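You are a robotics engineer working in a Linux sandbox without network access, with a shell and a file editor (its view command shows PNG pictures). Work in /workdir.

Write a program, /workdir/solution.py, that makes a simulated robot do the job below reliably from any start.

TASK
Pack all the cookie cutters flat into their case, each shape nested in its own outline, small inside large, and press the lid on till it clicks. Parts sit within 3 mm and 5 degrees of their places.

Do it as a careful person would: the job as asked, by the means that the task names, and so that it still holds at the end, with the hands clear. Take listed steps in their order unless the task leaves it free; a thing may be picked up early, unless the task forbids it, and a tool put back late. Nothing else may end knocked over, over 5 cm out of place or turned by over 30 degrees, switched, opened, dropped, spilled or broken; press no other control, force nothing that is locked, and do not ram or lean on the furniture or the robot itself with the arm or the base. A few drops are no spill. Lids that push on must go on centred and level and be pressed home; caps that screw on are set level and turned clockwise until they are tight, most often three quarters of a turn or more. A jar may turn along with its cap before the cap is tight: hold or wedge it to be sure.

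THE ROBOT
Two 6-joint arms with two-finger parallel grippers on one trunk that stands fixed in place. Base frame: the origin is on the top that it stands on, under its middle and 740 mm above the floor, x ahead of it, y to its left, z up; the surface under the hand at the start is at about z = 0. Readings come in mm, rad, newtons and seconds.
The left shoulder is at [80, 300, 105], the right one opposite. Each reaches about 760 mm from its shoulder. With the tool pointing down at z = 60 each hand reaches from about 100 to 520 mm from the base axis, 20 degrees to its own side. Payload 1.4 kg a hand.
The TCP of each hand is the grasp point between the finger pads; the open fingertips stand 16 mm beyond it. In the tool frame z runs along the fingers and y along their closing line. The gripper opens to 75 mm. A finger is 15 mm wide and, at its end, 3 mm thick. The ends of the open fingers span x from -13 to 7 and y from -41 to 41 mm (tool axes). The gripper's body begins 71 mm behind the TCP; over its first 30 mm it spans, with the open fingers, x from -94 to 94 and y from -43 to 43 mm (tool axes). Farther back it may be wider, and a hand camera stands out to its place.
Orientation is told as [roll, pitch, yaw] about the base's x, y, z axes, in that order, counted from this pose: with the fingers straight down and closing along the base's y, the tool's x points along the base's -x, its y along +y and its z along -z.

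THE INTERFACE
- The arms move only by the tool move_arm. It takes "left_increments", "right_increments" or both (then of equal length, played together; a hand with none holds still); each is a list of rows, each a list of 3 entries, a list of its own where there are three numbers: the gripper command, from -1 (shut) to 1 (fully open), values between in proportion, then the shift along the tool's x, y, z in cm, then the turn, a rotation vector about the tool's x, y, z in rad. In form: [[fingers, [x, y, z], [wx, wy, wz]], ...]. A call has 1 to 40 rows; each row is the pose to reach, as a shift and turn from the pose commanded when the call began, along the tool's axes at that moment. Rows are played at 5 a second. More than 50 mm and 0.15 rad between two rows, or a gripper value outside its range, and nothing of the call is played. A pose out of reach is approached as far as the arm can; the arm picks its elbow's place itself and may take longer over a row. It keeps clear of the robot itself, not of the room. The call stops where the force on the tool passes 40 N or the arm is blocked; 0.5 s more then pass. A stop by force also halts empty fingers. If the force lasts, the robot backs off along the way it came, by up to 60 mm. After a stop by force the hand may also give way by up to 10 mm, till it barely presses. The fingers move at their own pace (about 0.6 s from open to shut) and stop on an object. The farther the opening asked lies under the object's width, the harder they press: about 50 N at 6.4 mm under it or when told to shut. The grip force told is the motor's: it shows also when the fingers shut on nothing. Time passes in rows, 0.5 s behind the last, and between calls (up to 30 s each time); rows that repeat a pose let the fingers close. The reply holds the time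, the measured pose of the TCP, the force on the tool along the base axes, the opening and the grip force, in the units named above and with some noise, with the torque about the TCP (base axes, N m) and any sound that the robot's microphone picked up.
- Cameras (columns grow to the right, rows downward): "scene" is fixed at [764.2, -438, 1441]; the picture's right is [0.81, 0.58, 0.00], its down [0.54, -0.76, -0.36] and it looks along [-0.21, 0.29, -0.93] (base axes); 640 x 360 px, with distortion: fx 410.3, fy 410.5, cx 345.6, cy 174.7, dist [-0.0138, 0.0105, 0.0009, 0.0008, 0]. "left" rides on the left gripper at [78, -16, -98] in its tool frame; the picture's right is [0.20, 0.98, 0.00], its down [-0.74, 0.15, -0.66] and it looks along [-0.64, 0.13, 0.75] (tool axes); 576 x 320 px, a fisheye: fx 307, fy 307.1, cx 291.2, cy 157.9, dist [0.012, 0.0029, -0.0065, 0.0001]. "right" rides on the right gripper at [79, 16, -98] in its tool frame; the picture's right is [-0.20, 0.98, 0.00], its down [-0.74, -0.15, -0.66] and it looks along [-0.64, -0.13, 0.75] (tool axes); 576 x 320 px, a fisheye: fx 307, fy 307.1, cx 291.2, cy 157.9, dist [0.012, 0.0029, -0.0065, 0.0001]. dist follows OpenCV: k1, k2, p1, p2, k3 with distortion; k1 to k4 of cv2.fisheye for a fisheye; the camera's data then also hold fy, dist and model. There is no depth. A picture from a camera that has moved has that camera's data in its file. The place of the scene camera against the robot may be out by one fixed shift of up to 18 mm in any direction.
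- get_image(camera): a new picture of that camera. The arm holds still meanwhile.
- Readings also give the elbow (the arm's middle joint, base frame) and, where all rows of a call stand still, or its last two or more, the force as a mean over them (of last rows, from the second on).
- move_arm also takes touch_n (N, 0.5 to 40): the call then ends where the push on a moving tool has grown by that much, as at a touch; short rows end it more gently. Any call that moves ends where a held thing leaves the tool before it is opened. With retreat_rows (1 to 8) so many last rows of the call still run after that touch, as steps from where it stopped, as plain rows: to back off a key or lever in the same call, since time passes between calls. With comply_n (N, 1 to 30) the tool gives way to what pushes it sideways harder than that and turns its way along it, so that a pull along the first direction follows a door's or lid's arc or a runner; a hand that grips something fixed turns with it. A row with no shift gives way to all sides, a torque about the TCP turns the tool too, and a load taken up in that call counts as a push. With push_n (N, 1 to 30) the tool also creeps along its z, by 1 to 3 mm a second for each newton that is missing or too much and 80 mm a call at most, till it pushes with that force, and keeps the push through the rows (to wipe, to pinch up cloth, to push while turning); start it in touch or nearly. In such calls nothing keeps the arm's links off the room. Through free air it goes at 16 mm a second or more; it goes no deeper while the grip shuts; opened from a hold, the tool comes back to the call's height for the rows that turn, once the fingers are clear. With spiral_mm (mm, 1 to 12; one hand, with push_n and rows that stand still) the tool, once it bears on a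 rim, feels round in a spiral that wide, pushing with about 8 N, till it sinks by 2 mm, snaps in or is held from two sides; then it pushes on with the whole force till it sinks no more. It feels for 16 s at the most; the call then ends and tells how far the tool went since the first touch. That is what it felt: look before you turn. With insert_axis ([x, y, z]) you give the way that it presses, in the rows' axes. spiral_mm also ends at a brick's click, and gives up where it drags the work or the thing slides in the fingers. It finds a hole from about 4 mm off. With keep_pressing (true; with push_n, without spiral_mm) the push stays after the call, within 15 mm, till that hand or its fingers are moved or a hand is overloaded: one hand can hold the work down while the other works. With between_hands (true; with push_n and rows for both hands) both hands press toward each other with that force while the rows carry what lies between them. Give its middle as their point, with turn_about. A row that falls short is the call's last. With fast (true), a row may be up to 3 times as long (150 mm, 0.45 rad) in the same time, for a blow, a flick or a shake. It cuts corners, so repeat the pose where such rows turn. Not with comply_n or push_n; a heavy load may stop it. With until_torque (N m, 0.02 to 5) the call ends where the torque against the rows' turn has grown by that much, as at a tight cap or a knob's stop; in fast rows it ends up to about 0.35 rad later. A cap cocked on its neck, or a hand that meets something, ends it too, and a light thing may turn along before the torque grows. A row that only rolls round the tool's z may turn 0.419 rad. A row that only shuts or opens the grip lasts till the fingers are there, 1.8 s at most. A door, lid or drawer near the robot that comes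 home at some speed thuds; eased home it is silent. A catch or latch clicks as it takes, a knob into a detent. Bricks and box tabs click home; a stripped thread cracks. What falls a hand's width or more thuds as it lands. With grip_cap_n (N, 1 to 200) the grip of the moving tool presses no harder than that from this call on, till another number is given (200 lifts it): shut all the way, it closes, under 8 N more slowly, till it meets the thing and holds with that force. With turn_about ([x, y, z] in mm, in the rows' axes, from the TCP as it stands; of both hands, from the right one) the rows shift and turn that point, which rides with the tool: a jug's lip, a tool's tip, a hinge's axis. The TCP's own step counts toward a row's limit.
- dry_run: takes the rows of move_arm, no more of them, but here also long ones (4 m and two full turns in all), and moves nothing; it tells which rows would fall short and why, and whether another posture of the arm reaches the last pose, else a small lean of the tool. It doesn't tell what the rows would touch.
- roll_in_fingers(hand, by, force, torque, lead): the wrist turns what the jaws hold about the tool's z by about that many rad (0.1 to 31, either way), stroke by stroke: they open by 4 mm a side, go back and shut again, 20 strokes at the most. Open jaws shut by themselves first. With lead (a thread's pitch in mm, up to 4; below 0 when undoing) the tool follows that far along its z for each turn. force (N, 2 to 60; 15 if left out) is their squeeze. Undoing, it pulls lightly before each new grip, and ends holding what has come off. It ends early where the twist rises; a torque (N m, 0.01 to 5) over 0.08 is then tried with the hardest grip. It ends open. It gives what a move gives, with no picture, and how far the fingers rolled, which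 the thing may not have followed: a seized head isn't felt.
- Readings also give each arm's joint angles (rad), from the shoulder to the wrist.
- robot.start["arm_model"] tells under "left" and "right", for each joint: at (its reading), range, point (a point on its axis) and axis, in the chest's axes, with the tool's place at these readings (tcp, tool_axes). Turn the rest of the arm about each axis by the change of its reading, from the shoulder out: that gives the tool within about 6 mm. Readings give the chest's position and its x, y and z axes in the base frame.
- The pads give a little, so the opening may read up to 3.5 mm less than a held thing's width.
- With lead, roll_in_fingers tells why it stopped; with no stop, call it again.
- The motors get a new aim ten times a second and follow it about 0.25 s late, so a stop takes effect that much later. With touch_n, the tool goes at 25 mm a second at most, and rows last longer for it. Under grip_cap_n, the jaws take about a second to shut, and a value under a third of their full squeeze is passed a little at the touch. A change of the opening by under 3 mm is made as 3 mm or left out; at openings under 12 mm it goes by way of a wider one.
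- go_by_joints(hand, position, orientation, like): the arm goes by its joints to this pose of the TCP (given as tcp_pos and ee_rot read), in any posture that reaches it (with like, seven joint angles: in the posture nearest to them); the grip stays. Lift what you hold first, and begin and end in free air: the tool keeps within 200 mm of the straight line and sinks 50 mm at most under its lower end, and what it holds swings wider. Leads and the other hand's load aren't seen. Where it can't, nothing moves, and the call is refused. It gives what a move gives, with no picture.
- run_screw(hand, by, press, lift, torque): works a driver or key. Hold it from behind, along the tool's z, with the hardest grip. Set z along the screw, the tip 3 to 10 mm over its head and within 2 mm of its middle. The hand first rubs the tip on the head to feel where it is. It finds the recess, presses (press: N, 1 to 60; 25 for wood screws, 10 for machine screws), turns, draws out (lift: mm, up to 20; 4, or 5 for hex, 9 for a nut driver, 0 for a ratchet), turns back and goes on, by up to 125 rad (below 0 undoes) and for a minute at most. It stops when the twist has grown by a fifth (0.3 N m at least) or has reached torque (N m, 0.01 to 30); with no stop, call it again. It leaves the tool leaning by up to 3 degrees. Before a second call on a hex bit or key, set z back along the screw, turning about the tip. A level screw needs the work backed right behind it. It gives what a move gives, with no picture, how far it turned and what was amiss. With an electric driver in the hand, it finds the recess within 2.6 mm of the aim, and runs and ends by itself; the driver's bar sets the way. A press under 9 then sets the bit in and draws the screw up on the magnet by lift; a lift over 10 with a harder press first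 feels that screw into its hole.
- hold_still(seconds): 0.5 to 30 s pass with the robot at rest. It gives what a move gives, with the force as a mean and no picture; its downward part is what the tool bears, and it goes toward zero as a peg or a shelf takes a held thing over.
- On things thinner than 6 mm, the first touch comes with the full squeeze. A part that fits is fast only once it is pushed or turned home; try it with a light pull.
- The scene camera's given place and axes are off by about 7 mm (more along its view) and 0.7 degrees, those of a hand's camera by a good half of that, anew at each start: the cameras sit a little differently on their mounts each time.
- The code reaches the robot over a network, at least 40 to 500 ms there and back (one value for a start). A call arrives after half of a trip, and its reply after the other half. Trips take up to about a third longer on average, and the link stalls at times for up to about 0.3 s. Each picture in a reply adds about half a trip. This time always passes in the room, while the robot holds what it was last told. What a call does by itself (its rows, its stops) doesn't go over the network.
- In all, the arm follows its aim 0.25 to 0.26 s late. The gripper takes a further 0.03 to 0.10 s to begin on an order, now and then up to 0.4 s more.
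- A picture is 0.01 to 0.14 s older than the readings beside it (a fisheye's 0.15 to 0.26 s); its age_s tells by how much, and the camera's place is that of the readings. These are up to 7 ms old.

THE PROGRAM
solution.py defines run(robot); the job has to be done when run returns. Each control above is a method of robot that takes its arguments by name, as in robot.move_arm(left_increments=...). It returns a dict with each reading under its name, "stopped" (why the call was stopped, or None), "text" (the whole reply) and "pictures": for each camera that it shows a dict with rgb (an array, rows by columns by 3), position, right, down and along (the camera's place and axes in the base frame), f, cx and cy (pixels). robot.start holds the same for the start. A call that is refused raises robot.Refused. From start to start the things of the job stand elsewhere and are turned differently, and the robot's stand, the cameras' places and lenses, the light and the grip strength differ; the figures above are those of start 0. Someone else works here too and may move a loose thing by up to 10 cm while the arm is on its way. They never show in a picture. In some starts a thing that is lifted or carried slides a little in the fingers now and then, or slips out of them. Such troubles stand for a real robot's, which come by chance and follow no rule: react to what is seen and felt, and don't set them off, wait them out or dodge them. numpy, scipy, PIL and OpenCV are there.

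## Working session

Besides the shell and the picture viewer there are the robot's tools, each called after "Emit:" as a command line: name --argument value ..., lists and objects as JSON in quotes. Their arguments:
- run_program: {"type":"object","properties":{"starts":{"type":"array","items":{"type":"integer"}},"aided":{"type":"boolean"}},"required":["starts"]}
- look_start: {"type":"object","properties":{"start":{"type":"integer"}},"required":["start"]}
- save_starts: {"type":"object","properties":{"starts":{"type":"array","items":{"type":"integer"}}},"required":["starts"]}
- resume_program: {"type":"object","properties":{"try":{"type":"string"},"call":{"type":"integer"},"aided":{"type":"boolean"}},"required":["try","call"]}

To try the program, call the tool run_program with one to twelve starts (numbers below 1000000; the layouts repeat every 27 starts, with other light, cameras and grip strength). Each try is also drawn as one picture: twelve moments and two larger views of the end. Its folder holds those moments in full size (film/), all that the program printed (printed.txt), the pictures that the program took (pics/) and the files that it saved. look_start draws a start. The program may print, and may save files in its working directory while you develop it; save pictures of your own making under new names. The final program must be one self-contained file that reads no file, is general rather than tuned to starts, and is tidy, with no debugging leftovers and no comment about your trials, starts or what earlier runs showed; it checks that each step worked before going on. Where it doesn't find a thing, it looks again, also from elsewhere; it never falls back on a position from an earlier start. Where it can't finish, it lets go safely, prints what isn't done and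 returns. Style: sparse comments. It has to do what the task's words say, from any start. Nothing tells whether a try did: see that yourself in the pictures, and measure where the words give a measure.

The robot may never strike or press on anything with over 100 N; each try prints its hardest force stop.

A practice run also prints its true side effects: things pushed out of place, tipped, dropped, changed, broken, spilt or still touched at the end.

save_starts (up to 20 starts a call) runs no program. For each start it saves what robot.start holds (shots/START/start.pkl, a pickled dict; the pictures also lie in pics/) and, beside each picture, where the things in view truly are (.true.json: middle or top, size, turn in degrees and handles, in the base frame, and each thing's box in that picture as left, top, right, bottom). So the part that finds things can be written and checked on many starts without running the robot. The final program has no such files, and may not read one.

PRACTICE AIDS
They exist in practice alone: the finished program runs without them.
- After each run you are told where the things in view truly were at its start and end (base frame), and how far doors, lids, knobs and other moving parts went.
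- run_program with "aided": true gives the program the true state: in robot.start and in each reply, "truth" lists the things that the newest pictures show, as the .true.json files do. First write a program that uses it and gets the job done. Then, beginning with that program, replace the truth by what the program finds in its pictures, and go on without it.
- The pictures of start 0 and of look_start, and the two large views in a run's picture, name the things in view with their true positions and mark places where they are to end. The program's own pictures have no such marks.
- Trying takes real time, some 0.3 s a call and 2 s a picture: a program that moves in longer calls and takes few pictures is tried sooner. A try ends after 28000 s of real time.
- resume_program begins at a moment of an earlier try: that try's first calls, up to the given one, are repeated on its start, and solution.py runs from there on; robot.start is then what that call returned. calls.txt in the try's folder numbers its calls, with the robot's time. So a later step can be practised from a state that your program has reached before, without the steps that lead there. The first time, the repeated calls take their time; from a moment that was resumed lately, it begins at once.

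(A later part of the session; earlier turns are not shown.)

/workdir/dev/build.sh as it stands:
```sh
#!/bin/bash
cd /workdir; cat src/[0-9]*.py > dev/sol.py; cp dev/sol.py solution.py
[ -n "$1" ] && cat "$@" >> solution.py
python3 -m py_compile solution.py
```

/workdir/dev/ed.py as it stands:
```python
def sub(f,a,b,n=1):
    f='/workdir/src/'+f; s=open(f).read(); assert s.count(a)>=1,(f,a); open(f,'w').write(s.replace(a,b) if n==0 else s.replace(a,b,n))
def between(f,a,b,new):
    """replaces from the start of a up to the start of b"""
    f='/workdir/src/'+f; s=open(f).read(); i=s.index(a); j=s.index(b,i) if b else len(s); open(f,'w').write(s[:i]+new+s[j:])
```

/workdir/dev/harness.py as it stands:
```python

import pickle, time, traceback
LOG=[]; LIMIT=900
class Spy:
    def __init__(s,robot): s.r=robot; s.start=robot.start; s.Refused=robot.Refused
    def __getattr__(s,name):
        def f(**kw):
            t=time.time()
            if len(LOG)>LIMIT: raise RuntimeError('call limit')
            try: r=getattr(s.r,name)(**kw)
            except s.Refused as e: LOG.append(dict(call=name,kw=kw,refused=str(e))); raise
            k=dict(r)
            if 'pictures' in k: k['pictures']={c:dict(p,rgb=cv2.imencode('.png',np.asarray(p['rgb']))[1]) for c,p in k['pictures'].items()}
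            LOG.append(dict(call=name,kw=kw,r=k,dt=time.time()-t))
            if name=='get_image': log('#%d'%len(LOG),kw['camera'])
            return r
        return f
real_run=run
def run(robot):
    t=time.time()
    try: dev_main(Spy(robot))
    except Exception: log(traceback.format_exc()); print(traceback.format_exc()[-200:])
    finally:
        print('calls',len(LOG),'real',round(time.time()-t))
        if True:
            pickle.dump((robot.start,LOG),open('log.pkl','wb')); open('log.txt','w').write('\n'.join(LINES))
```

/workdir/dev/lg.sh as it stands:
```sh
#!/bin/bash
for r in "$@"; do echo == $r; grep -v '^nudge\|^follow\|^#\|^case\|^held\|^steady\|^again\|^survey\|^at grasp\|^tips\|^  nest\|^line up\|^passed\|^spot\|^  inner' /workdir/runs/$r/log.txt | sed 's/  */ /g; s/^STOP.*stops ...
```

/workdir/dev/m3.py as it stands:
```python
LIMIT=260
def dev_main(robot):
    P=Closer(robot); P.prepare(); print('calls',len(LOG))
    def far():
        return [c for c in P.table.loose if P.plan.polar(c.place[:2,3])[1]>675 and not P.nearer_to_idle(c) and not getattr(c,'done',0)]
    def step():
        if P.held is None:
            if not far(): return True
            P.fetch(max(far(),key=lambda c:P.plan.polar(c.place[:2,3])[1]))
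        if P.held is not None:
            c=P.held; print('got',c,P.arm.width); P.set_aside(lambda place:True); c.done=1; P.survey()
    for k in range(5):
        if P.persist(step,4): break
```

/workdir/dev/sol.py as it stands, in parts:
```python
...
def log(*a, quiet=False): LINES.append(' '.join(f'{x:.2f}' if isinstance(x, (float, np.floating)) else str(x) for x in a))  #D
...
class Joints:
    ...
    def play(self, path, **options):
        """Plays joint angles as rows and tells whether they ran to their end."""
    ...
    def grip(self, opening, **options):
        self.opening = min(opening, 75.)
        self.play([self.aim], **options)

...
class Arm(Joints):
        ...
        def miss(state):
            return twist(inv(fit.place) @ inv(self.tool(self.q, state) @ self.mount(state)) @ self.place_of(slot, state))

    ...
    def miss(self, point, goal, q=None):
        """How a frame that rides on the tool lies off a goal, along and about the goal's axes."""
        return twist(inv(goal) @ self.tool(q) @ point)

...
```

Emit:
run_program --starts '[30,33,44,48,49,76,38,37]' --aided true

```text
start 30: the program ran to its end; ended at 162 s after 91 calls; force stops 0; side effects: none; picture: runs/029_start30/film.png
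truly, at the start (base frame, mm): large star cutter middle [362.0, 130.0, 11.0], turned 155.0 degrees; medium star cutter middle [127.0, -39.0, 11.0], turned -95.0 degrees; small star cutter middle [327.0, -364.0, 11.0], turned 94.0 degrees; large heart cutter middle [425.0, -616.0, 11.0], turned -151.0 degrees; medium heart cutter middle [245.0, -151.0, 11.0], turned -132.0 degrees; small heart cutter middle [498.0, -462.0, 11.0], turned -113.0 degrees; large round cutter middle [788.0, -521.0, 11.0], turned 0.0 degrees; medium round cutter middle [206.0, -248.0, 11.0], turned -38.0 degrees; small round cutter middle [753.0, -373.0, 11.0], turned -32.0 degrees; tiny round cutter middle [228.0, -63.0, 11.0], turned -61.0 degrees; large square cutter middle [278.0, -294.0, 11.0], turned 119.0 degrees; medium square cutter middle [425.0, 10.0, 11.0], turned -146.0 degrees; small square cutter middle [485.0, -52.0, 11.0], turned -9.0 degrees; cutter case lid middle [807.0, -121.0, 21.0], turned 89.0 degrees; cookie cutter case middle [438.0, -198.0, 18.0], turned -45.0 degrees
truly, at the end (base frame, mm): large star cutter middle [362.0, 130.0, 11.0], turned 155.0 degrees; medium star cutter middle [127.0, -39.0, 11.0], turned -95.0 degrees; small star cutter middle [327.0, -364.0, 11.0], turned 94.0 degrees; large heart cutter middle [425.0, -616.0, 11.0], turned -151.0 degrees; medium heart cutter middle [245.0, -151.0, 11.0], turned -132.0 degrees; small heart cutter middle [498.0, -462.0, 11.0], turned -113.0 degrees; large round cutter middle [372.0, -509.0, 11.0], turned 153.0 degrees; medium round cutter middle [206.0, -248.0, 11.0], turned -38.0 degrees; small round cutter middle [424.0, -409.0, 11.0], turned 122.0 degrees; tiny round cutter middle [228.0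, -63.0, 11.0], turned -61.0 degrees; large square cutter middle [278.0, -294.0, 11.0], turned 119.0 degrees; medium square cutter middle [425.0, 10.0, 11.0], turned -146.0 degrees; small square cutter middle [485.0, -52.0, 11.0], turned -9.0 degrees; cutter case lid middle [807.0, -121.0, 21.0], turned 89.0 degrees; cookie cutter case middle [438.0, -198.0, 18.0], turned -45.0 degrees
calls 21
got large round cutter 2.3
got small round cutter 4.7
calls 91 real 191

start 33: the program ran to its end; ended at 73 s after 57 calls; force stops 0; side effects: none; picture: runs/029_start33/film.png
truly, at the start (base frame, mm): large star cutter middle [73.0, -132.0, 11.0], turned 39.0 degrees; medium star cutter middle [333.0, -105.0, 11.0], turned -92.0 degrees; small star cutter middle [485.0, 115.0, 11.0], turned -56.0 degrees; large heart cutter middle [614.0, -233.0, 11.0], turned -57.0 degrees; medium heart cutter middle [257.0, 14.0, 11.0], turned 72.0 degrees; small heart cutter middle [517.0, -244.0, 11.0], turned 140.0 degrees; large round cutter middle [803.0, -160.0, 11.0], turned 114.0 degrees; medium round cutter middle [422.0, -275.0, 11.0], turned 130.0 degrees; small round cutter middle [741.0, -325.0, 11.0], turned 137.0 degrees; tiny round cutter middle [257.0, -59.0, 11.0], turned -163.0 degrees; large square cutter middle [489.0, 215.0, 11.0], turned 108.0 degrees; medium square cutter middle [334.0, -383.0, 11.0], turned -94.0 degrees; small square cutter middle [255.0, 188.0, 11.0], turned 112.0 degrees; cutter case lid middle [793.0, 60.0, 21.0], turned 30.0 degrees; cookie cutter case middle [500.0, -80.0, 18.0], turned 0.0 degrees
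truly, at the end (base frame, mm): large star cutter middle [73.0, -132.0, 11.0], turned 39.0 degrees; medium star cutter middle [333.0, -105.0, 11.0], turned -92.0 degrees; small star cutter middle [485.0, 115.0, 11.0], turned -56.0 degrees; large heart cutter middle [614.0, -233.0, 11.0], turned -57.0 degrees; medium heart cutter middle [257.0, 14.0, 11.0], turned 72.0 degrees; small heart cutter middle [517.0, -244.0, 11.0], turned 140.0 degrees; large round cutter middle [426.0, -405.0, 11.0], turned -31.0 degrees; medium round cutter middle [422.0, -275.0, 11.0], turned 130.0 degrees; small round cutter middle [741.0, -325.0, 11.0], turned 137.0 degrees; tiny round cutter middle [257.0, -59.0, 11.0], turned -163.0 degrees; large square cutter middle [489.0, 215.0, 11.0], turned 108.0 degrees; medium square cutter middle [334.0, -383.0, 11.0], turned -94.0 degrees; small square cutter middle [255.0, 188.0, 11.0], turned 112.0 degrees; cutter case lid middle [793.0, 60.0, 21.0], turned 30.0 degrees; cookie cutter case middle [500.0, -80.0, 18.0], turned 0.0 degrees
calls 21
got large round cutter 2.8
calls 57 real 98

start 44: the program ran to its end; ended at 90 s after 65 calls; force stops 0; side effects: none; picture: runs/029_start44/film.png
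truly, at the start (base frame, mm): large star cutter middle [414.0, 100.0, 11.0], turned 69.0 degrees; medium star cutter middle [283.0, -34.0, 11.0], turned -116.0 degrees; small star cutter middle [462.0, 26.0, 11.0], turned 117.0 degrees; large heart cutter middle [331.0, -354.0, 11.0], turned -33.0 degrees; medium heart cutter middle [363.0, 4.0, 11.0], turned -97.0 degrees; small heart cutter middle [642.0, -58.0, 11.0], turned -97.0 degrees; large round cutter middle [536.0, -340.0, 11.0], turned -67.0 degrees; medium round cutter middle [267.0, 84.0, 11.0], turned -62.0 degrees; small round cutter middle [801.0, -358.0, 11.0], turned 130.0 degrees; tiny round cutter middle [138.0, -160.0, 11.0], turned -28.0 degrees; large square cutter middle [388.0, -461.0, 11.0], turned -158.0 degrees; medium square cutter middle [95.0, -34.0, 11.0], turned -3.0 degrees; small square cutter middle [270.0, -171.0, 11.0], turned 171.0 degrees; cutter case lid middle [702.0, -578.0, 21.0], turned 35.0 degrees; cookie cutter case middle [438.0, -198.0, 18.0], turned -45.0 degrees
truly, at the end (base frame, mm): large star cutter middle [414.0, 100.0, 11.0], turned 69.0 degrees; medium star cutter middle [283.0, -34.0, 11.0], turned -116.0 degrees; small star cutter middle [462.0, 26.0, 11.0], turned 117.0 degrees; medium heart cutter middle [363.0, 4.0, 11.0], turned -97.0 degrees; small heart cutter middle [642.0, -58.0, 11.0], turned -97.0 degrees; large round cutter middle [536.0, -340.0, 11.0], turned -67.0 degrees; medium round cutter middle [267.0, 84.0, 11.0], turned -62.0 degrees; small round cutter middle [804.0, -355.0, 23.0], turned 102.0 degrees; tiny round cutter middle [138.0, -160.0, 11.0], turned -28.0 degrees; large square cutter middle [388.0, -461.0, 11.0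], turned -158.0 degrees; medium square cutter middle [95.0, -34.0, 11.0], turned -3.0 degrees; small square cutter middle [270.0, -171.0, 11.0], turned 171.0 degrees; cutter case lid middle [702.0, -578.0, 21.0], turned 35.0 degrees; cookie cutter case middle [438.0, -198.0, 18.0], turned -45.0 degrees
calls 21
Trying again: the small round cutter does not show in the fingers.
The small round cutter has slipped out of the fingers.
calls 65 real 103

start 48: the program ran to its end; ended at 109 s after 83 calls; force stops 0; side effects: none; picture: runs/029_start48/film.png
truly, at the start (base frame, mm): large star cutter middle [298.0, 212.0, 11.0], turned -75.0 degrees; medium star cutter middle [420.0, 6.0, 11.0], turned -90.0 degrees; small star cutter middle [473.0, -436.0, 11.0], turned 91.0 degrees; large heart cutter middle [423.0, -524.0, 11.0], turned -107.0 degrees; medium heart cutter middle [318.0, 23.0, 11.0], turned -150.0 degrees; small heart cutter middle [778.0, -365.0, 11.0], turned 75.0 degrees; large round cutter middle [708.0, -479.0, 11.0], turned -151.0 degrees; medium round cutter middle [272.0, -316.0, 11.0], turned 56.0 degrees; small round cutter middle [792.0, -263.0, 11.0], turned -28.0 degrees; tiny round cutter middle [60.0, -114.0, 11.0], turned 62.0 degrees; large square cutter middle [625.0, -396.0, 11.0], turned -24.0 degrees; medium square cutter middle [209.0, 106.0, 11.0], turned 25.0 degrees; small square cutter middle [281.0, -89.0, 11.0], turned -92.0 degrees; cutter case lid middle [700.0, -99.0, 21.0], turned -119.0 degrees; cookie cutter case middle [438.0, -198.0, 18.0], turned -45.0 degrees
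truly, at the end (base frame, mm): large star cutter middle [298.0, 212.0, 11.0], turned -75.0 degrees; medium star cutter middle [420.0, 6.0, 11.0], turned -90.0 degrees; small star cutter middle [473.0, -436.0, 11.0], turned 91.0 degrees; large heart cutter middle [423.0, -524.0, 11.0], turned -107.0 degrees; medium heart cutter middle [318.0, 23.0, 11.0], turned -150.0 degrees; small heart cutter middle [358.0, -419.0, 11.0], turned 61.0 degrees; large round cutter middle [708.0, -479.0, 11.0], turned -151.0 degrees; medium round cutter middle [272.0, -316.0, 11.0], turned 56.0 degrees; small round cutter middle [516.0, -339.0, 11.0], turned -44.0 degrees; tiny round cutter middle [60.0, -114.0, 11.0], turned 62.0 degrees; large square cutter middle [625.0, -396.0, 11.0], turned -24.0 degrees; medium square cutter middle [209.0, 106.0, 11.0], turned 25.0 degrees; small square cutter middle [281.0, -89.0, 11.0], turned -92.0 degrees; cutter case lid middle [700.0, -99.0, 21.0], turned -119.0 degrees; cookie cutter case middle [438.0, -198.0, 18.0], turned -45.0 degrees
calls 21
got small round cutter 4.6
got small heart cutter 6.5
calls 83 real 142

start 49: the program ran to its end; ended at 130 s after 79 calls; force stops 1, the hardest at 40 N; side effects: none; picture: runs/029_start49/film.png
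truly, at the start (base frame, mm): large star cutter middle [447.0, 402.0, 11.0], turned -68.0 degrees; medium star cutter middle [810.0, 399.0, 11.0], turned -127.0 degrees; small star cutter middle [329.0, 562.0, 11.0], turned 144.0 degrees; large heart cutter middle [259.0, 48.0, 11.0], turned -115.0 degrees; medium heart cutter middle [294.0, 465.0, 11.0], turned -93.0 degrees; small heart cutter middle [140.0, 77.0, 11.0], turned 127.0 degrees; large round cutter middle [113.0, -78.0, 11.0], turned 87.0 degrees; medium round cutter middle [468.0, 70.0, 11.0], turned 104.0 degrees; small round cutter middle [227.0, 273.0, 11.0], turned 154.0 degrees; tiny round cutter middle [626.0, 355.0, 11.0], turned -177.0 degrees; large square cutter middle [188.0, 170.0, 11.0], turned -68.0 degrees; medium square cutter middle [605.0, 223.0, 11.0], turned 62.0 degrees; small square cutter middle [273.0, 367.0, 11.0], turned 180.0 degrees; cutter case lid middle [388.0, -206.0, 21.0], turned 71.0 degrees; cookie cutter case middle [368.0, 198.0, 18.0], turned -135.0 degrees
truly, at the end (base frame, mm): large star cutter middle [447.0, 402.0, 11.0], turned -68.0 degrees; medium star cutter middle [807.0, 377.0, 22.0], turned -119.0 degrees; small star cutter middle [329.0, 562.0, 11.0], turned 144.0 degrees; large heart cutter middle [259.0, 48.0, 11.0], turned -115.0 degrees; medium heart cutter middle [294.0, 465.0, 11.0], turned -93.0 degrees; small heart cutter middle [140.0, 77.0, 11.0], turned 127.0 degrees; large round cutter middle [113.0, -78.0, 11.0], turned 87.0 degrees; medium round cutter middle [468.0, 70.0, 11.0], turned 104.0 degrees; small round cutter middle [227.0, 273.0, 11.0], turned 154.0 degrees; tiny round cutter middle [626.0, 355.0, 11.0], turned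 -177.0 degrees; large square cutter middle [188.0, 170.0, 11.0], turned -68.0 degrees; medium square cutter middle [605.0, 223.0, 11.0], turned 62.0 degrees; cutter case lid middle [388.0, -206.0, 21.0], turned 71.0 degrees; cookie cutter case middle [368.0, 198.0, 18.0], turned -135.0 degrees
calls 21
Trying again: the arm was stopped.
Trying again: the medium star cutter does not show in the fingers.
The medium star cutter has slipped out of the fingers.
calls 79 real 144

start 76: the program ran to its end; ended at 96 s after 63 calls; force stops 0; side effects: none; picture: runs/029_start76/film.png
truly, at the start (base frame, mm): large star cutter middle [447.0, 402.0, 11.0], turned -68.0 degrees; medium star cutter middle [810.0, 399.0, 11.0], turned -127.0 degrees; small star cutter middle [329.0, 562.0, 11.0], turned 144.0 degrees; large heart cutter middle [259.0, 48.0, 11.0], turned -115.0 degrees; medium heart cutter middle [294.0, 465.0, 11.0], turned -93.0 degrees; small heart cutter middle [140.0, 77.0, 11.0], turned 127.0 degrees; large round cutter middle [113.0, -78.0, 11.0], turned 87.0 degrees; medium round cutter middle [468.0, 70.0, 11.0], turned 104.0 degrees; small round cutter middle [227.0, 273.0, 11.0], turned 154.0 degrees; tiny round cutter middle [626.0, 355.0, 11.0], turned -177.0 degrees; large square cutter middle [188.0, 170.0, 11.0], turned -68.0 degrees; medium square cutter middle [605.0, 223.0, 11.0], turned 62.0 degrees; small square cutter middle [273.0, 367.0, 11.0], turned 180.0 degrees; cutter case lid middle [388.0, -206.0, 21.0], turned 71.0 degrees; cookie cutter case middle [368.0, 198.0, 18.0], turned -135.0 degrees
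truly, at the end (base frame, mm): large star cutter middle [447.0, 402.0, 11.0], turned -68.0 degrees; medium star cutter middle [501.0, 311.0, 11.0], turned 7.0 degrees; small star cutter middle [329.0, 562.0, 11.0], turned 144.0 degrees; large heart cutter middle [259.0, 48.0, 11.0], turned -115.0 degrees; medium heart cutter middle [294.0, 465.0, 11.0], turned -93.0 degrees; small heart cutter middle [140.0, 77.0, 11.0], turned 127.0 degrees; large round cutter middle [113.0, -78.0, 11.0], turned 87.0 degrees; medium round cutter middle [468.0, 70.0, 11.0], turned 104.0 degrees; small round cutter middle [227.0, 273.0, 11.0], turned 154.0 degrees; tiny round cutter middle [626.0, 355.0, 11.0], turned -177.0 degrees; large square cutter middle [188.0, 170.0, 11.0], turned -68.0 degrees; medium square cutter middle [605.0, 223.0, 11.0], turned 62.0 degrees; small square cutter middle [273.0, 367.0, 11.0], turned 180.0 degrees; cutter case lid middle [388.0, -206.0, 21.0], turned 71.0 degrees; cookie cutter case middle [368.0, 198.0, 18.0], turned -135.0 degrees
calls 21
got medium star cutter 4.0
calls 63 real 115

start 38: the program ran to its end; ended at 97 s after 56 calls; force stops 0; side effects: none; picture: runs/029_start38/film.png
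truly, at the start (base frame, mm): large star cutter middle [286.0, -135.0, 11.0], turned 78.0 degrees; medium star cutter middle [464.0, -5.0, 11.0], turned 52.0 degrees; small star cutter middle [333.0, -317.0, 11.0], turned -15.0 degrees; large heart cutter middle [438.0, -568.0, 11.0], turned 149.0 degrees; medium heart cutter middle [305.0, -10.0, 11.0], turned 41.0 degrees; small heart cutter middle [535.0, -356.0, 11.0], turned -33.0 degrees; large round cutter middle [375.0, -432.0, 11.0], turned -51.0 degrees; medium round cutter middle [183.0, 113.0, 11.0], turned -87.0 degrees; small round cutter middle [602.0, -572.0, 11.0], turned 81.0 degrees; tiny round cutter middle [142.0, -172.0, 11.0], turned 82.0 degrees; large square cutter middle [762.0, -436.0, 11.0], turned 13.0 degrees; medium square cutter middle [171.0, -239.0, 11.0], turned -49.0 degrees; small square cutter middle [198.0, -73.0, 11.0], turned -29.0 degrees; cutter case lid middle [781.0, -172.0, 21.0], turned -168.0 degrees; cookie cutter case middle [438.0, -198.0, 18.0], turned -45.0 degrees
truly, at the end (base frame, mm): large star cutter middle [286.0, -135.0, 11.0], turned 78.0 degrees; medium star cutter middle [464.0, -5.0, 11.0], turned 52.0 degrees; small star cutter middle [333.0, -317.0, 11.0], turned -15.0 degrees; large heart cutter middle [438.0, -568.0, 11.0], turned 149.0 degrees; medium heart cutter middle [305.0, -10.0, 11.0], turned 41.0 degrees; small heart cutter middle [535.0, -356.0, 11.0], turned -33.0 degrees; large round cutter middle [375.0, -432.0, 11.0], turned -51.0 degrees; medium round cutter middle [183.0, 113.0, 11.0], turned -87.0 degrees; small round cutter middle [602.0, -572.0, 11.0], turned 81.0 degrees; tiny round cutter middle [142.0, -172.0, 11.0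], turned 82.0 degrees; large square cutter middle [503.0, -489.0, 11.0], turned -30.0 degrees; medium square cutter middle [171.0, -239.0, 11.0], turned -49.0 degrees; small square cutter middle [198.0, -73.0, 11.0], turned -29.0 degrees; cutter case lid middle [781.0, -172.0, 21.0], turned -168.0 degrees; cookie cutter case middle [438.0, -198.0, 18.0], turned -45.0 degrees
calls 21
got large square cutter 1.0
calls 56 real 112

start 37: the program ran to its end; ended at 61 s after 51 calls; force stops 0; side effects: none; picture: runs/029_start37/film.png
truly, at the start (base frame, mm): large star cutter middle [237.0, 108.0, 11.0], turned -69.0 degrees; medium star cutter middle [253.0, -218.0, 11.0], turned -123.0 degrees; small star cutter middle [430.0, 23.0, 11.0], turned -77.0 degrees; large heart cutter middle [543.0, -349.0, 11.0], turned -152.0 degrees; medium heart cutter middle [513.0, -69.0, 11.0], turned 150.0 degrees; small heart cutter middle [566.0, 0.0, 11.0], turned 61.0 degrees; large round cutter middle [734.0, -546.0, 11.0], turned 82.0 degrees; medium round cutter middle [299.0, -389.0, 11.0], turned 68.0 degrees; small round cutter middle [435.0, -495.0, 11.0], turned 180.0 degrees; tiny round cutter middle [302.0, -92.0, 11.0], turned 95.0 degrees; large square cutter middle [363.0, -335.0, 11.0], turned 63.0 degrees; medium square cutter middle [143.0, -267.0, 11.0], turned 49.0 degrees; small square cutter middle [373.0, -12.0, 11.0], turned -151.0 degrees; cutter case lid middle [791.0, -276.0, 21.0], turned 71.0 degrees; cookie cutter case middle [438.0, -198.0, 18.0], turned -45.0 degrees
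truly, at the end (base frame, mm): large star cutter middle [237.0, 108.0, 11.0], turned -69.0 degrees; medium star cutter middle [253.0, -218.0, 11.0], turned -123.0 degrees; small star cutter middle [430.0, 23.0, 11.0], turned -77.0 degrees; large heart cutter middle [543.0, -349.0, 11.0], turned -152.0 degrees; medium heart cutter middle [513.0, -69.0, 11.0], turned 150.0 degrees; small heart cutter middle [566.0, 0.0, 11.0], turned 61.0 degrees; large round cutter middle [327.0, -538.0, 11.0], turned 131.0 degrees; medium round cutter middle [299.0, -389.0, 11.0], turned 68.0 degrees; small round cutter middle [435.0, -495.0, 11.0], turned 180.0 degrees; tiny round cutter middle [302.0, -92.0, 11.0], turned 95.0 degrees; large square cutter middle [363.0, -335.0, 11.0], turned 63.0 degrees; medium square cutter middle [143.0, -267.0, 11.0], turned 49.0 degrees; small square cutter middle [373.0, -12.0, 11.0], turned -151.0 degrees; cutter case lid middle [791.0, -276.0, 21.0], turned 71.0 degrees; cookie cutter case middle [438.0, -198.0, 18.0], turned -45.0 degrees
calls 21
got large round cutter 2.6
calls 51 real 83
```

```bash
cd /workdir; for s in 30 33 44 48 49 76 38 37; do echo == $s; grep -E "^creep|^take|^dipped|^pick|^TROUBLE|^held|^STOP" runs/029_start$s/log.txt | sed 's/  */ /g; s/^STOP.*stops so far/STOP/' | cut -c1-190; done
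```

```text
== 30
pick large round cutter [ 789.3 -525.2 -0.1] cost 13.66 q [ -322.7 1204.2 746.8 235.3 -275.2 -1718.5] tilt 1.02 24.81
creep [-10. 0.6 8.6] 0.98 [ 789.7 -525.5 -0.4] 0.00 [ -311.8 1184.5 777. 222.1 -250. -1696.1] [ 5.5 31.1 -10.4 -7.2 9.9 6.5]
creep [-10.8 2.9 7.5] 0.98 [ 790.5 -525.1 0.1] 0.00 [ -312.3 1182.4 781.6 221.8 -251.2 -1698.1] [ 3.6 2.1 -4.6 0.3 1.2 1.9]
creep [-13.5 3.7 0.4] 0.97 [ 790.7 -525. -1. ] 0.00 [ -314.1 1185.1 797.9 217.7 -251.8 -1697.5] [ 1.8 38.5 -16.3 4.2 0.6 -0.5]
creep [-12.1 2.8 0.3] 0.97 [ 790.9 -525. -0.9] 0.00 [ -313.6 1189.6 796.1 207.7 -251.8 -1698.3] [ 1.6 41.5 -14.5 -10.9 0.5 0.3]
creep [-8.2 2.3 0.4] 0.99 [ 791. -525.2 -0.6] 0.00 [ -313. 1201.2 788.6 184.6 -251. -1698.4] [ 1.4 37.3 -7. -12.8 -0.2 0.3]
creep [-4.8 1.4 0.4] 1.01 [ 791.2 -525.1 -0.4] 0.00 [ -313. 1213.5 777.1 167.8 -251.7 -1698.2] [ 1.7 32.4 4.5 -21. 0.4 0.2]
creep [-1.8 0.8 0.4] 1.03 [ 791.4 -525.1 -0.1] 0.00 [ -312.4 1222.1 776.6 139.6 -251.1 -1698. ] [ 1.2 31.4 5. -17.8 -0.1 -0.1]
dipped [ -1.8 -1.3 0.1 -9.1 -8.6 -66.2]
take large round cutter 2.88 2.30 [-3.8 -0.1 -4.5]
held 0.94 96 [ 0.6 1.2 -0.6 -37.8 -29.2 12.1]
held 1.00 102 [-0.3 -0.1 -0.2 -3.3 13.5 12.3]
pick small round cutter [ 756.5 -376.7 -0.1] cost 10.16 q [ -64.1 1063.4 851.6 493.7 -56.4 -1590.5] tilt 0.78 24.15
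creep [-9.8 2.1 7. ] 0.73 [ 756.1 -375.8 -0.4] 0.00 [ -64.2 1054. 866. 492.1 -63.3 -1597.1] [ 0.1 23.9 3.8 -11.2 -5.9 -8.9]
creep [-10.2 2.8 -0.1] 0.72 [ 755.4 -376.2 -0.5] 0.00 [ -64.1 1065.8 866.2 490.3 -61.2 -1597. ] [-0.1 30.2 -0.2 1.8 -2.1 -0.1]
creep [-8.9 2.4 -0.4] 0.73 [ 755. -375.8 -0.7] 0.00 [ -64.7 1071.7 858.8 489.9 -61.5 -1596.9] [ -0.3 30.6 7.3 -22.8 -1.8 -0.2]
creep [-5.7 1.1 -0.2] 0.74 [ 754.9 -375.7 -0.5] 0.00 [ -64.6 1076.2 859.2 469.6 -61. -1597. ] [ -1.1 32.4 6.9 -27.5 -2.2 -0.1]
creep [-2.4 0.7 -0.3] 0.76 [ 754.9 -375.5 -0.3] 0.00 [ -65.1 1080.3 861.9 446.8 -61.3 -1596.8] [ -1.1 34.6 4.1 -29.7 -2. -0.3]
creep [-1.1 0.2 -0.2] 0.78 [ 758.3 -375.1 0.9] 0.00 [ -66.1 1084.1 864.3 417.4 -62.6 -1597. ] [ -0.5 33.9 1.8 -11.9 -0.7 -0.1]
dipped [ -1.7 -0.8 -2.1 -1.4 5.6 -45.4]
take small round cutter 3.16 4.70 [-4.4 -0.3 -5.6]
held 0.98 56 [ -0.4 3.1 3.6 -103.9 -46.5 -43.2]
held 1.00 57 [-0.2 -0.1 0.1 2.2 6.1 47.3]
== 33
pick large round cutter [ 801.1 -166. -0.2] cost 12.25 q [ 171.5 1201.5 687.7 344. -240.7 -1723.7] tilt 0.94 24.67
creep [-9.2 1.2 8.5] 0.90 [ 801.6 -165.8 -0.9] 0.00 [ 173.4 1189.9 710.4 330.4 -234.2 -1720.8] [ -0.4 33.1 -14.7 1.9 5.8 1. ]
creep [-11.3 3.1 2.8] 0.90 [ 802.2 -165.2 0.6] 0.00 [ 174.7 1189.3 718.9 331.8 -235.7 -1721. ] [ 2.6 0.6 -8.5 -1.4 1.6 0.2]
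creep [-11.9 3.3 0.4] 0.89 [ 801.7 -165.3 -0.9] 0.00 [ 173.3 1190.5 728.1 328.1 -235.7 -1720.8] [ 1.3 37.1 -9.3 3.7 0. -0.1]
creep [-11.4 3.8 0.4] 0.89 [ 802. -165.2 -0.8] 0.00 [ 174.3 1192.3 728. 322.9 -235.6 -1721.3] [ 0.7 42.3 -9.1 -16.1 -0.2 0.3]
creep [-7.5 2.3 0.3] 0.92 [ 802.1 -165.2 -0.5] 0.00 [ 174.6 1200.8 727.1 294.4 -235.6 -1721.1] [ 0.6 41. -8.2 -12.7 -0.2 0.1]
creep [-4. 1.5 0.4] 0.93 [ 802.3 -165. -0.2] 0.00 [ 175. 1210. 722.5 271.4 -236. -1721.2] [ 0.4 38.9 -3.6 -14.7 0.3 0.3]
creep [-1.1 1.6 0.2] 0.96 [ 803.7 -164.5 -0.1] 0.00 [ 175. 1219.8 723.7 235.8 -235.8 -1721.2] [ 0.4 36.4 -4.8 -4.1 0.1 0.2]
dipped [ 0.1 -2.9 0.5 -2.3 -20.1 -140.3]
take large round cutter 2.88 2.80 [-2.5 -3.1 -4. ]
held 0.95 97 [ -0.1 1.8 0.1 -51.6 -67.1 -24.1]
held 1.00 102 [-0.1 -0.2 0.1 -2. 4.4 -4. ]
== 44
pick small round cutter [ 809.4 -362. -0.1] cost 13.15 q [ -91.7 1207. 714.3 329.4 -255.9 -1832. ] tilt 0.98 24.91
creep [-7.4 -0.6 9. ] 0.94 [ 809.9 -361.3 -0.1] 0.00 [ -105.5 1213.7 691.1 350.9 -298.8 -1874.3] [ -5.6 26.5 -12.5 -8.6 -14.3 -9.8]
creep [-7.3 -0.4 9. ] 0.94 [ 809.7 -361.5 0.4] 0.00 [ -101. 1210.4 695.7 348.5 -298.8 -1874. ] [ 4.7 3.3 -4.6 2.4 0. -0.2]
creep [-6.9 3.6 9.1] 0.94 [ 809.8 -361.4 0.2] 0.00 [ -98.3 1209.6 697.8 346.9 -298.4 -1873.6] [ 1.7 0.8 -2.1 1.6 -0.4 -0.4]
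creep [-8.6 5. 0.1] 0.93 [ 810.1 -361.2 -0.9] 0.00 [ -97.8 1227.3 691. 352.8 -296.8 -1874.3] [-0.5 28.6 6.8 -5.9 -1.6 0.7]
creep [-8.5 2.3 0.7] 0.94 [ 811.2 -360.5 -1.2] 0.00 [ -98.9 1230. 691.2 342.4 -296.8 -1873.9] [ 0.1 33.1 6.6 -20.5 -1.6 0.3]
creep [-4.9 0.9 0.6] 0.96 [ 810.9 -360.6 -0.8] 0.00 [ -98.8 1235.8 694.3 315.7 -297. -1874.1] [ 0.5 34.6 3.4 -18.8 -1.4 0.5]
creep [-0.5 -0.6 0.5] 0.98 [ 810.2 -361. 0.2] 0.00 [ -98.7 1241.1 699.9 280.9 -297.2 -1874.1] [ 1.2 36.5 -2.1 -9. -1.3 0.5]
dipped [-0.8 -0.6 -0.6 -8.1 3.4 -8.5]
take small round cutter 3.16 0.00 [-6.2 -0. -9.8]
held 0.12 11 [ -16. -13.7 -12. -268.4 146.9 23.8]
TROUBLE the small round cutter does not show in the fingers
held 0.16 14 [ -16.7 -18.7 -3.1 -263.7 113.5 -66.2]
== 48
pick small round cutter [ 788.3 -258.1 0.1] cost 10.86 q [ 58.7 1110.1 828.6 326.3 221.7 1751.2] tilt 0.90 24.71
creep [-10.4 3. 4.9] 0.85 [ 785.9 -259.2 -0.7] 0.00 [ 56.9 1097.7 858.3 318.4 216.6 1758. ] [ -5.4 31.6 -3.9 -10.1 11.3 7.6]
creep [-9.4 -1.1 4.7] 0.85 [ 786. -258.3 0.7] 0.00 [ 51.5 1096.4 856.9 318.8 216.3 1757.4] [-2.3 1.3 1.4 -0.4 0.3 0.5]
creep [-10.1 -1.9 0.1] 0.84 [ 785. -258.2 -1.1] 0.00 [ 52.2 1104.6 859.9 318.2 216. 1757.8] [-0.7 36.7 -3. 0.6 0.3 -0.4]
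creep [-9.1 -1.7 0.3] 0.85 [ 785. -258. -0.9] 0.00 [ 51.5 1106.8 859.4 310.4 214.4 1757.5] [ -0.2 41.4 -2.6 -16.6 1.9 -0.1]
creep [-6.4 -0.1 0.5] 0.86 [ 784.9 -258.3 -0.8] 0.00 [ 51.7 1112.3 859.9 289.8 214.9 1757.5] [ -0.7 43. -3.1 -21. 1.4 -0.1]
creep [-2.3 1.4 0.4] 0.88 [ 784.2 -258.5 -0.5] 0.00 [ 51. 1119.3 860.2 264.1 214.5 1757.6] [ -1.1 43. -3.3 -20.3 1.8 -0.2]
dipped [ -2.1 0.2 -0.5 14.3 17.9 -78.9]
take small round cutter 3.16 4.60 [-4. 0.1 -5.3]
held 0.97 68 [ -1.7 -4.6 3.6 49.1 -52.8 16.2]
held 0.91 64 [ -0.1 -0. -0. -0.2 4.5 -32.9]
pick small heart cutter [ 774. -360.6 0.2] cost 12.66 q [-115.9 1174.2 651.8 503.4 119.8 1685. ] tilt 0.82 26.60
creep [-8.7 -1. 7.2] 0.78 [ 774.7 -361.3 -0.2] 0.00 [-117.4 1173.5 648.8 509.5 122.1 1685.9] [ 1.2 27.1 -7. -11. 7.6 0.5]
creep [-9. -1.2 0.1] 0.77 [ 774.3 -360.7 -0.5] 0.00 [-118.4 1185.8 649.2 505.8 120.5 1685.5] [ 1. 31.7 -0.4 3.7 1.6 0.4]
creep [-8.4 -1. -0. ] 0.77 [ 774.3 -360.6 -0.3] 0.00 [-118. 1187.3 647.9 502.8 120.6 1684. ] [ 0.6 36.6 0.9 -18.3 1.5 1.9]
creep [-3.2 -0.6 0.1] 0.79 [ 774.3 -360.4 -0.2] 0.00 [-118.5 1195.6 647.3 472.4 119.5 1684.2] [ 1.1 34.8 1.5 -12.9 2.6 1.7]
creep [-0.8 0. 0.4] 0.81 [ 775.2 -360.9 -0.1] 0.00 [-117.6 1199.7 649.3 449. 120.5 1684.1] [ 0.5 34.9 -0.4 -5.5 1.5 1.8]
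dipped [ -0.3 1.4 -0.7 10.9 -4. -17.8]
take small heart cutter 6.43 6.50 [-0.4 4.6 -6.3]
held 0.90 64 [ 1.2 -0.4 8.7 2.9 -76.2 80.4]
held 0.97 68 [ 0. 0.1 -0.1 2.2 -3.4 6. ]
== 49
pick medium star cutter [787.2 388.5 -0.1] cost 15.39 q [ 57.6 1185.9 673.7 339.1 -452.2 -1931.2] tilt 0.94 25.57
pick medium star cutter [799.8 391.2 -0.7] cost 15.30 q [ 59.2 1226.7 624.5 303.9 -459.3 -1926.1] tilt 0.98 25.61
STOP: 1, the hardest at 40 N stopped in row 14 (left hand): the force on the tool passed its limit at 40 N (the readings are from after the stop); the commanded pose is now the measured one
TROUBLE the arm was stopped
pick medium star cutter [803.2 391. 0.7] cost 17.95 q [ 54.1 1203. 694.9 216.1 -477.5 -1913.5] tilt 1.02 25.61
creep [-6.8 0.9 0.9] 0.97 [795.5 389.4 -1.6] 0.00 [ 57.3 1167.8 792.3 169.3 -473.2 -1907.7] [ -2.3 22.9 -12.7 -5.5 -0.1 7.1]
creep [-6.7 1.1 0.2] 0.97 [795.3 389.9 -0.1] 0.00 [ 60.1 1168. 788.8 172.8 -473.5 -1908.9] [ 2.6 -0.3 3.5 -3.5 0.4 1.3]
creep [-6.1 2.3 0.2] 0.97 [795.2 389.7 -0.1] 0.00 [ 61.7 1167.4 790.6 170.9 -473.6 -1908.2] [ 1.8 0.7 -1.8 1.9 0. -0.7]
creep [-6. 2.5 -0.1] 0.96 [795.1 389.4 -1.5] 0.00 [ 61.1 1170.8 791. 169.1 -473.4 -1908.6] [ 0.6 26.9 -0.4 1.8 -0.2 0.4]
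creep [-4.2 1.6 1.5] 0.98 [794.9 389.7 -1.3] 0.00 [ 62.4 1171.2 793.9 154. -473.3 -1908.1] [-0.1 33.7 -3.3 -8.1 -0.3 -0.2]
creep [-3.1 1. -0.1] 0.98 [794.6 389.9 -1.3] 0.00 [ 62.9 1175.6 797.6 139.7 -473.2 -1907.8] [ 0.2 36.5 -7. -18.8 -0.3 -0.4]
creep [-0.9 -0.5 0. ] 0.99 [794.5 390.1 -1.1] 0.00 [ 63.1 1181.4 798.2 118.5 -472.7 -1907.9] [ 0.6 36.6 -7.7 -17.7 -0.9 -0.3]
dipped [ -0.6 -0.7 -0.7 -13.4 24.2 2.1]
take medium star cutter 4.42 0.00 [ -5.8 1.5 -12.1]
held 0.11 13 [-11.4 -17. -8.4 -87.1 62.7 -14.4]
TROUBLE the medium star cutter does not show in the fingers
held 0.10 12 [ -11.8 -18.5 -7.1 -165.7 89.4 -10.2]
== 76
pick medium star cutter [789.9 391. -0.1] cost 14.20 q [ 63.5 1209.8 626.9 354.4 -444.1 -1927.2] tilt 0.94 25.57
pick medium star cutter [799.7 391.3 0.2] cost 15.89 q [ 58.6 1252. 569.9 326.7 -462.4 -1917.9] tilt 0.98 25.61
creep [-10.5 3.9 6.2] 0.95 [804.9 391.2 1.6] 0.00 [ 56. 1251.1 584.9 310.7 -468.2 -1925.2] [ -5.2 37.4 -37. 4.2 -7.5 -6. ]
creep [-10.6 3.9 5.7] 0.95 [804.6 391.2 2.1] 0.00 [ 61.3 1250. 583. 314.2 -468.2 -1924.6] [ 2.8 1.2 1.9 -3.5 0. -0.5]
creep [-10.1 5.2 4.8] 0.95 [804.9 391. 1.8] 0.00 [ 63.1 1254.3 575.5 318.7 -468. -1924.7] [ 1.1 -4.3 7.5 -4.5 -0.2 0. ]
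creep [-7.7 3.9 -0.5] 0.95 [803.3 391.3 -0.4] 0.00 [ 62.4 1269.1 579.1 297.1 -471. -1924.6] [ 0.7 26.2 -3.6 21.6 2.9 -0.1]
creep [-7.3 3.6 -0.5] 0.95 [802.5 391.3 -0.7] 0.00 [ 62.6 1260.4 602.1 279. -471.1 -1924.6] [ 0.8 42. -26.6 14.8 3.1 -0.1]
creep [-5.2 2.4 -0.4] 0.97 [803.6 391.3 -0.3] 0.00 [ 62.5 1274.7 583.3 269. -471.6 -1924.4] [ 1.3 34.7 -7.9 -0.3 3.5 -0.3]
creep [-3.9 1.7 -0.4] 0.97 [802.8 391. -0.6] 0.00 [ 62.8 1271.2 598.4 249.9 -470.7 -1924.5] [ 1.4 45.4 -23. -6.2 2.7 -0.2]
creep [-1.2 -0. -0.2] 0.99 [803.1 391.2 -0.5] 0.00 [ 62.7 1281.4 592.5 227.4 -471.4 -1924.8] [ 2.1 42.3 -17. -8.7 3.4 0.1]
dipped [ -0.2 -0.4 -0.4 -23.9 -16.7 11.4]
take medium star cutter 4.42 4.00 [ 2.3 -0.5 -0.8]
held 0.98 101 [ 0.6 -2.2 0.2 -53.3 -16.4 -77.3]
held 1.00 103 [-0.1 -0.1 0. -5.4 6.8 0.5]
== 38
pick large square cutter [ 770.1 -425.6 -0. ] cost 12.06 q [ -220.8 1074.8 902.3 378.9 -296.2 -1835.7] tilt 0.90 23.99
creep [-9.5 0.1 10.7] 0.86 [ 768.8 -426. -0.3] 0.00 [ -222. 1056.1 930.3 365.2 -291.3 -1837.7] [ 1.1 33.7 -7.9 -5. -9.8 -8.3]
creep [-8.5 2.3 10.5] 0.86 [ 768.9 -426.1 0.3] 0.00 [ -215.7 1055.2 930.3 364.9 -291.5 -1837.8] [ 2.8 0.8 -0. 0.3 0.3 0.1]
creep [-8.2 3. 10.4] 0.86 [ 768.6 -426.4 0.3] 0.00 [ -215. 1054.5 931.7 364.5 -291.4 -1837.7] [ 1.7 0.7 -1.3 0.4 -0.2 -0.1]
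creep [-9.8 3.7 -0.6] 0.85 [ 768.6 -426.4 -0.6] 0.00 [ -215. 1072.4 931.6 364.5 -291.3 -1836.4] [ 0.1 29.5 0.1 -0. -0.1 -1.3]
creep [-8.2 3.1 -0.5] 0.85 [ 768.4 -426.4 -0.7] 0.00 [ -215.3 1076. 930.3 356.1 -291.3 -1836.4] [ 0.8 33. 1.3 -16.7 -0.1 -1.3]
creep [-4. 1.2 -0.5] 0.87 [ 768.4 -426.4 -0.3] 0.00 [ -214.8 1084. 931.3 324.2 -291.4 -1836.3] [ 0.8 32. 0.3 -9.7 0. -1.4]
creep [-2.4 0.4 -0.5] 0.88 [ 768.4 -426.4 -0.3] 0.00 [ -214.7 1088. 930.4 312.1 -291.4 -1836.1] [ 1.5 34.4 1.2 -20.2 -0. -1.6]
dipped [ -2.3 1. -1.3 -11.4 18. 4. ]
take large square cutter 2.00 1.00 [-5.5 2.5 -7.2]
held 0.99 132 [ 0.2 -0.7 4. -12.4 -4.5 -0.4]
held 0.95 127 [-0. -0. 0.1 0.8 1.7 0.7]
== 37
pick large round cutter [ 760.1 -548.8 -0.1] cost 11.11 q [-375.1 1170.8 735.7 462.7 75. 1674.1] tilt 0.90 24.54
creep [-7.5 0.4 11.8] 0.87 [ 762.6 -550.9 -0.2] 0.00 [-386.1 1183.3 695.2 480.1 54.1 1654.8] [ -4.4 24.8 -4.2 -15.4 -8.3 -7.5]
creep [-8.6 1. -0.4] 0.85 [ 761.8 -550.6 -0.3] 0.00 [-385.2 1197.9 703.1 474.6 54.6 1655.5] [-0.9 35.6 -7.9 5.5 -0.5 -0.7]
creep [-8. 0.9 -0.4] 0.86 [ 762.5 -550.8 -0.3] 0.00 [-385.1 1206.3 688.8 477.7 54.3 1655.5] [ -1.8 33.9 6.4 -22.6 -0.2 -0.7]
creep [-3.5 0.9 -0.4] 0.88 [ 762.1 -550.6 0. ] 0.00 [-386.6 1211.3 694.7 444.6 52.5 1655.1] [ -1.2 35.8 0.4 -14.5 1.6 -0.3]
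creep [-1.4 0.3 -0.3] 0.89 [ 762.5 -551. -0.2] 0.00 [-386.8 1220.2 686.1 433.1 52.7 1654.8] [ -2.2 32.1 9.1 -21.7 1.3 0. ]
dipped [-2. 1.5 -0.8 6.2 8.5 -1. ]
take large round cutter 2.88 2.60 [-2.3 0.8 -4.9]
held 0.96 116 [ -0.6 -1.3 -1.9 42.5 -56.7 -18.9]
held 0.97 117 [-0.2 -0. -0.3 3.8 8.7 41.2]
```

```bash
cd /workdir/dev; cat > e1.py <<'E'
from ed import *
between('70_hand.py','        if grip.foot is not None:  # the wrist','        arm.grip(0, grip_cap_n=force)','''        if grip.foot is not None:  # a cutter that is pressed onto the table as it tips up would shoot away
            arm.play([arm.motor + [0, 0, 0, .02, 0, 0]])
            log('dipped', arm.miss(grip.open, thing.place) * [1, 1, 1, 1e3, 1e3, 1e3])  #D
            arm.grip(0, grip_cap_n=6.)
''')
E
PYTHONPATH=. python3 e1.py; cd ..; dev/build.sh dev/harness.py dev/m3.py
```

```text
(no output)
```

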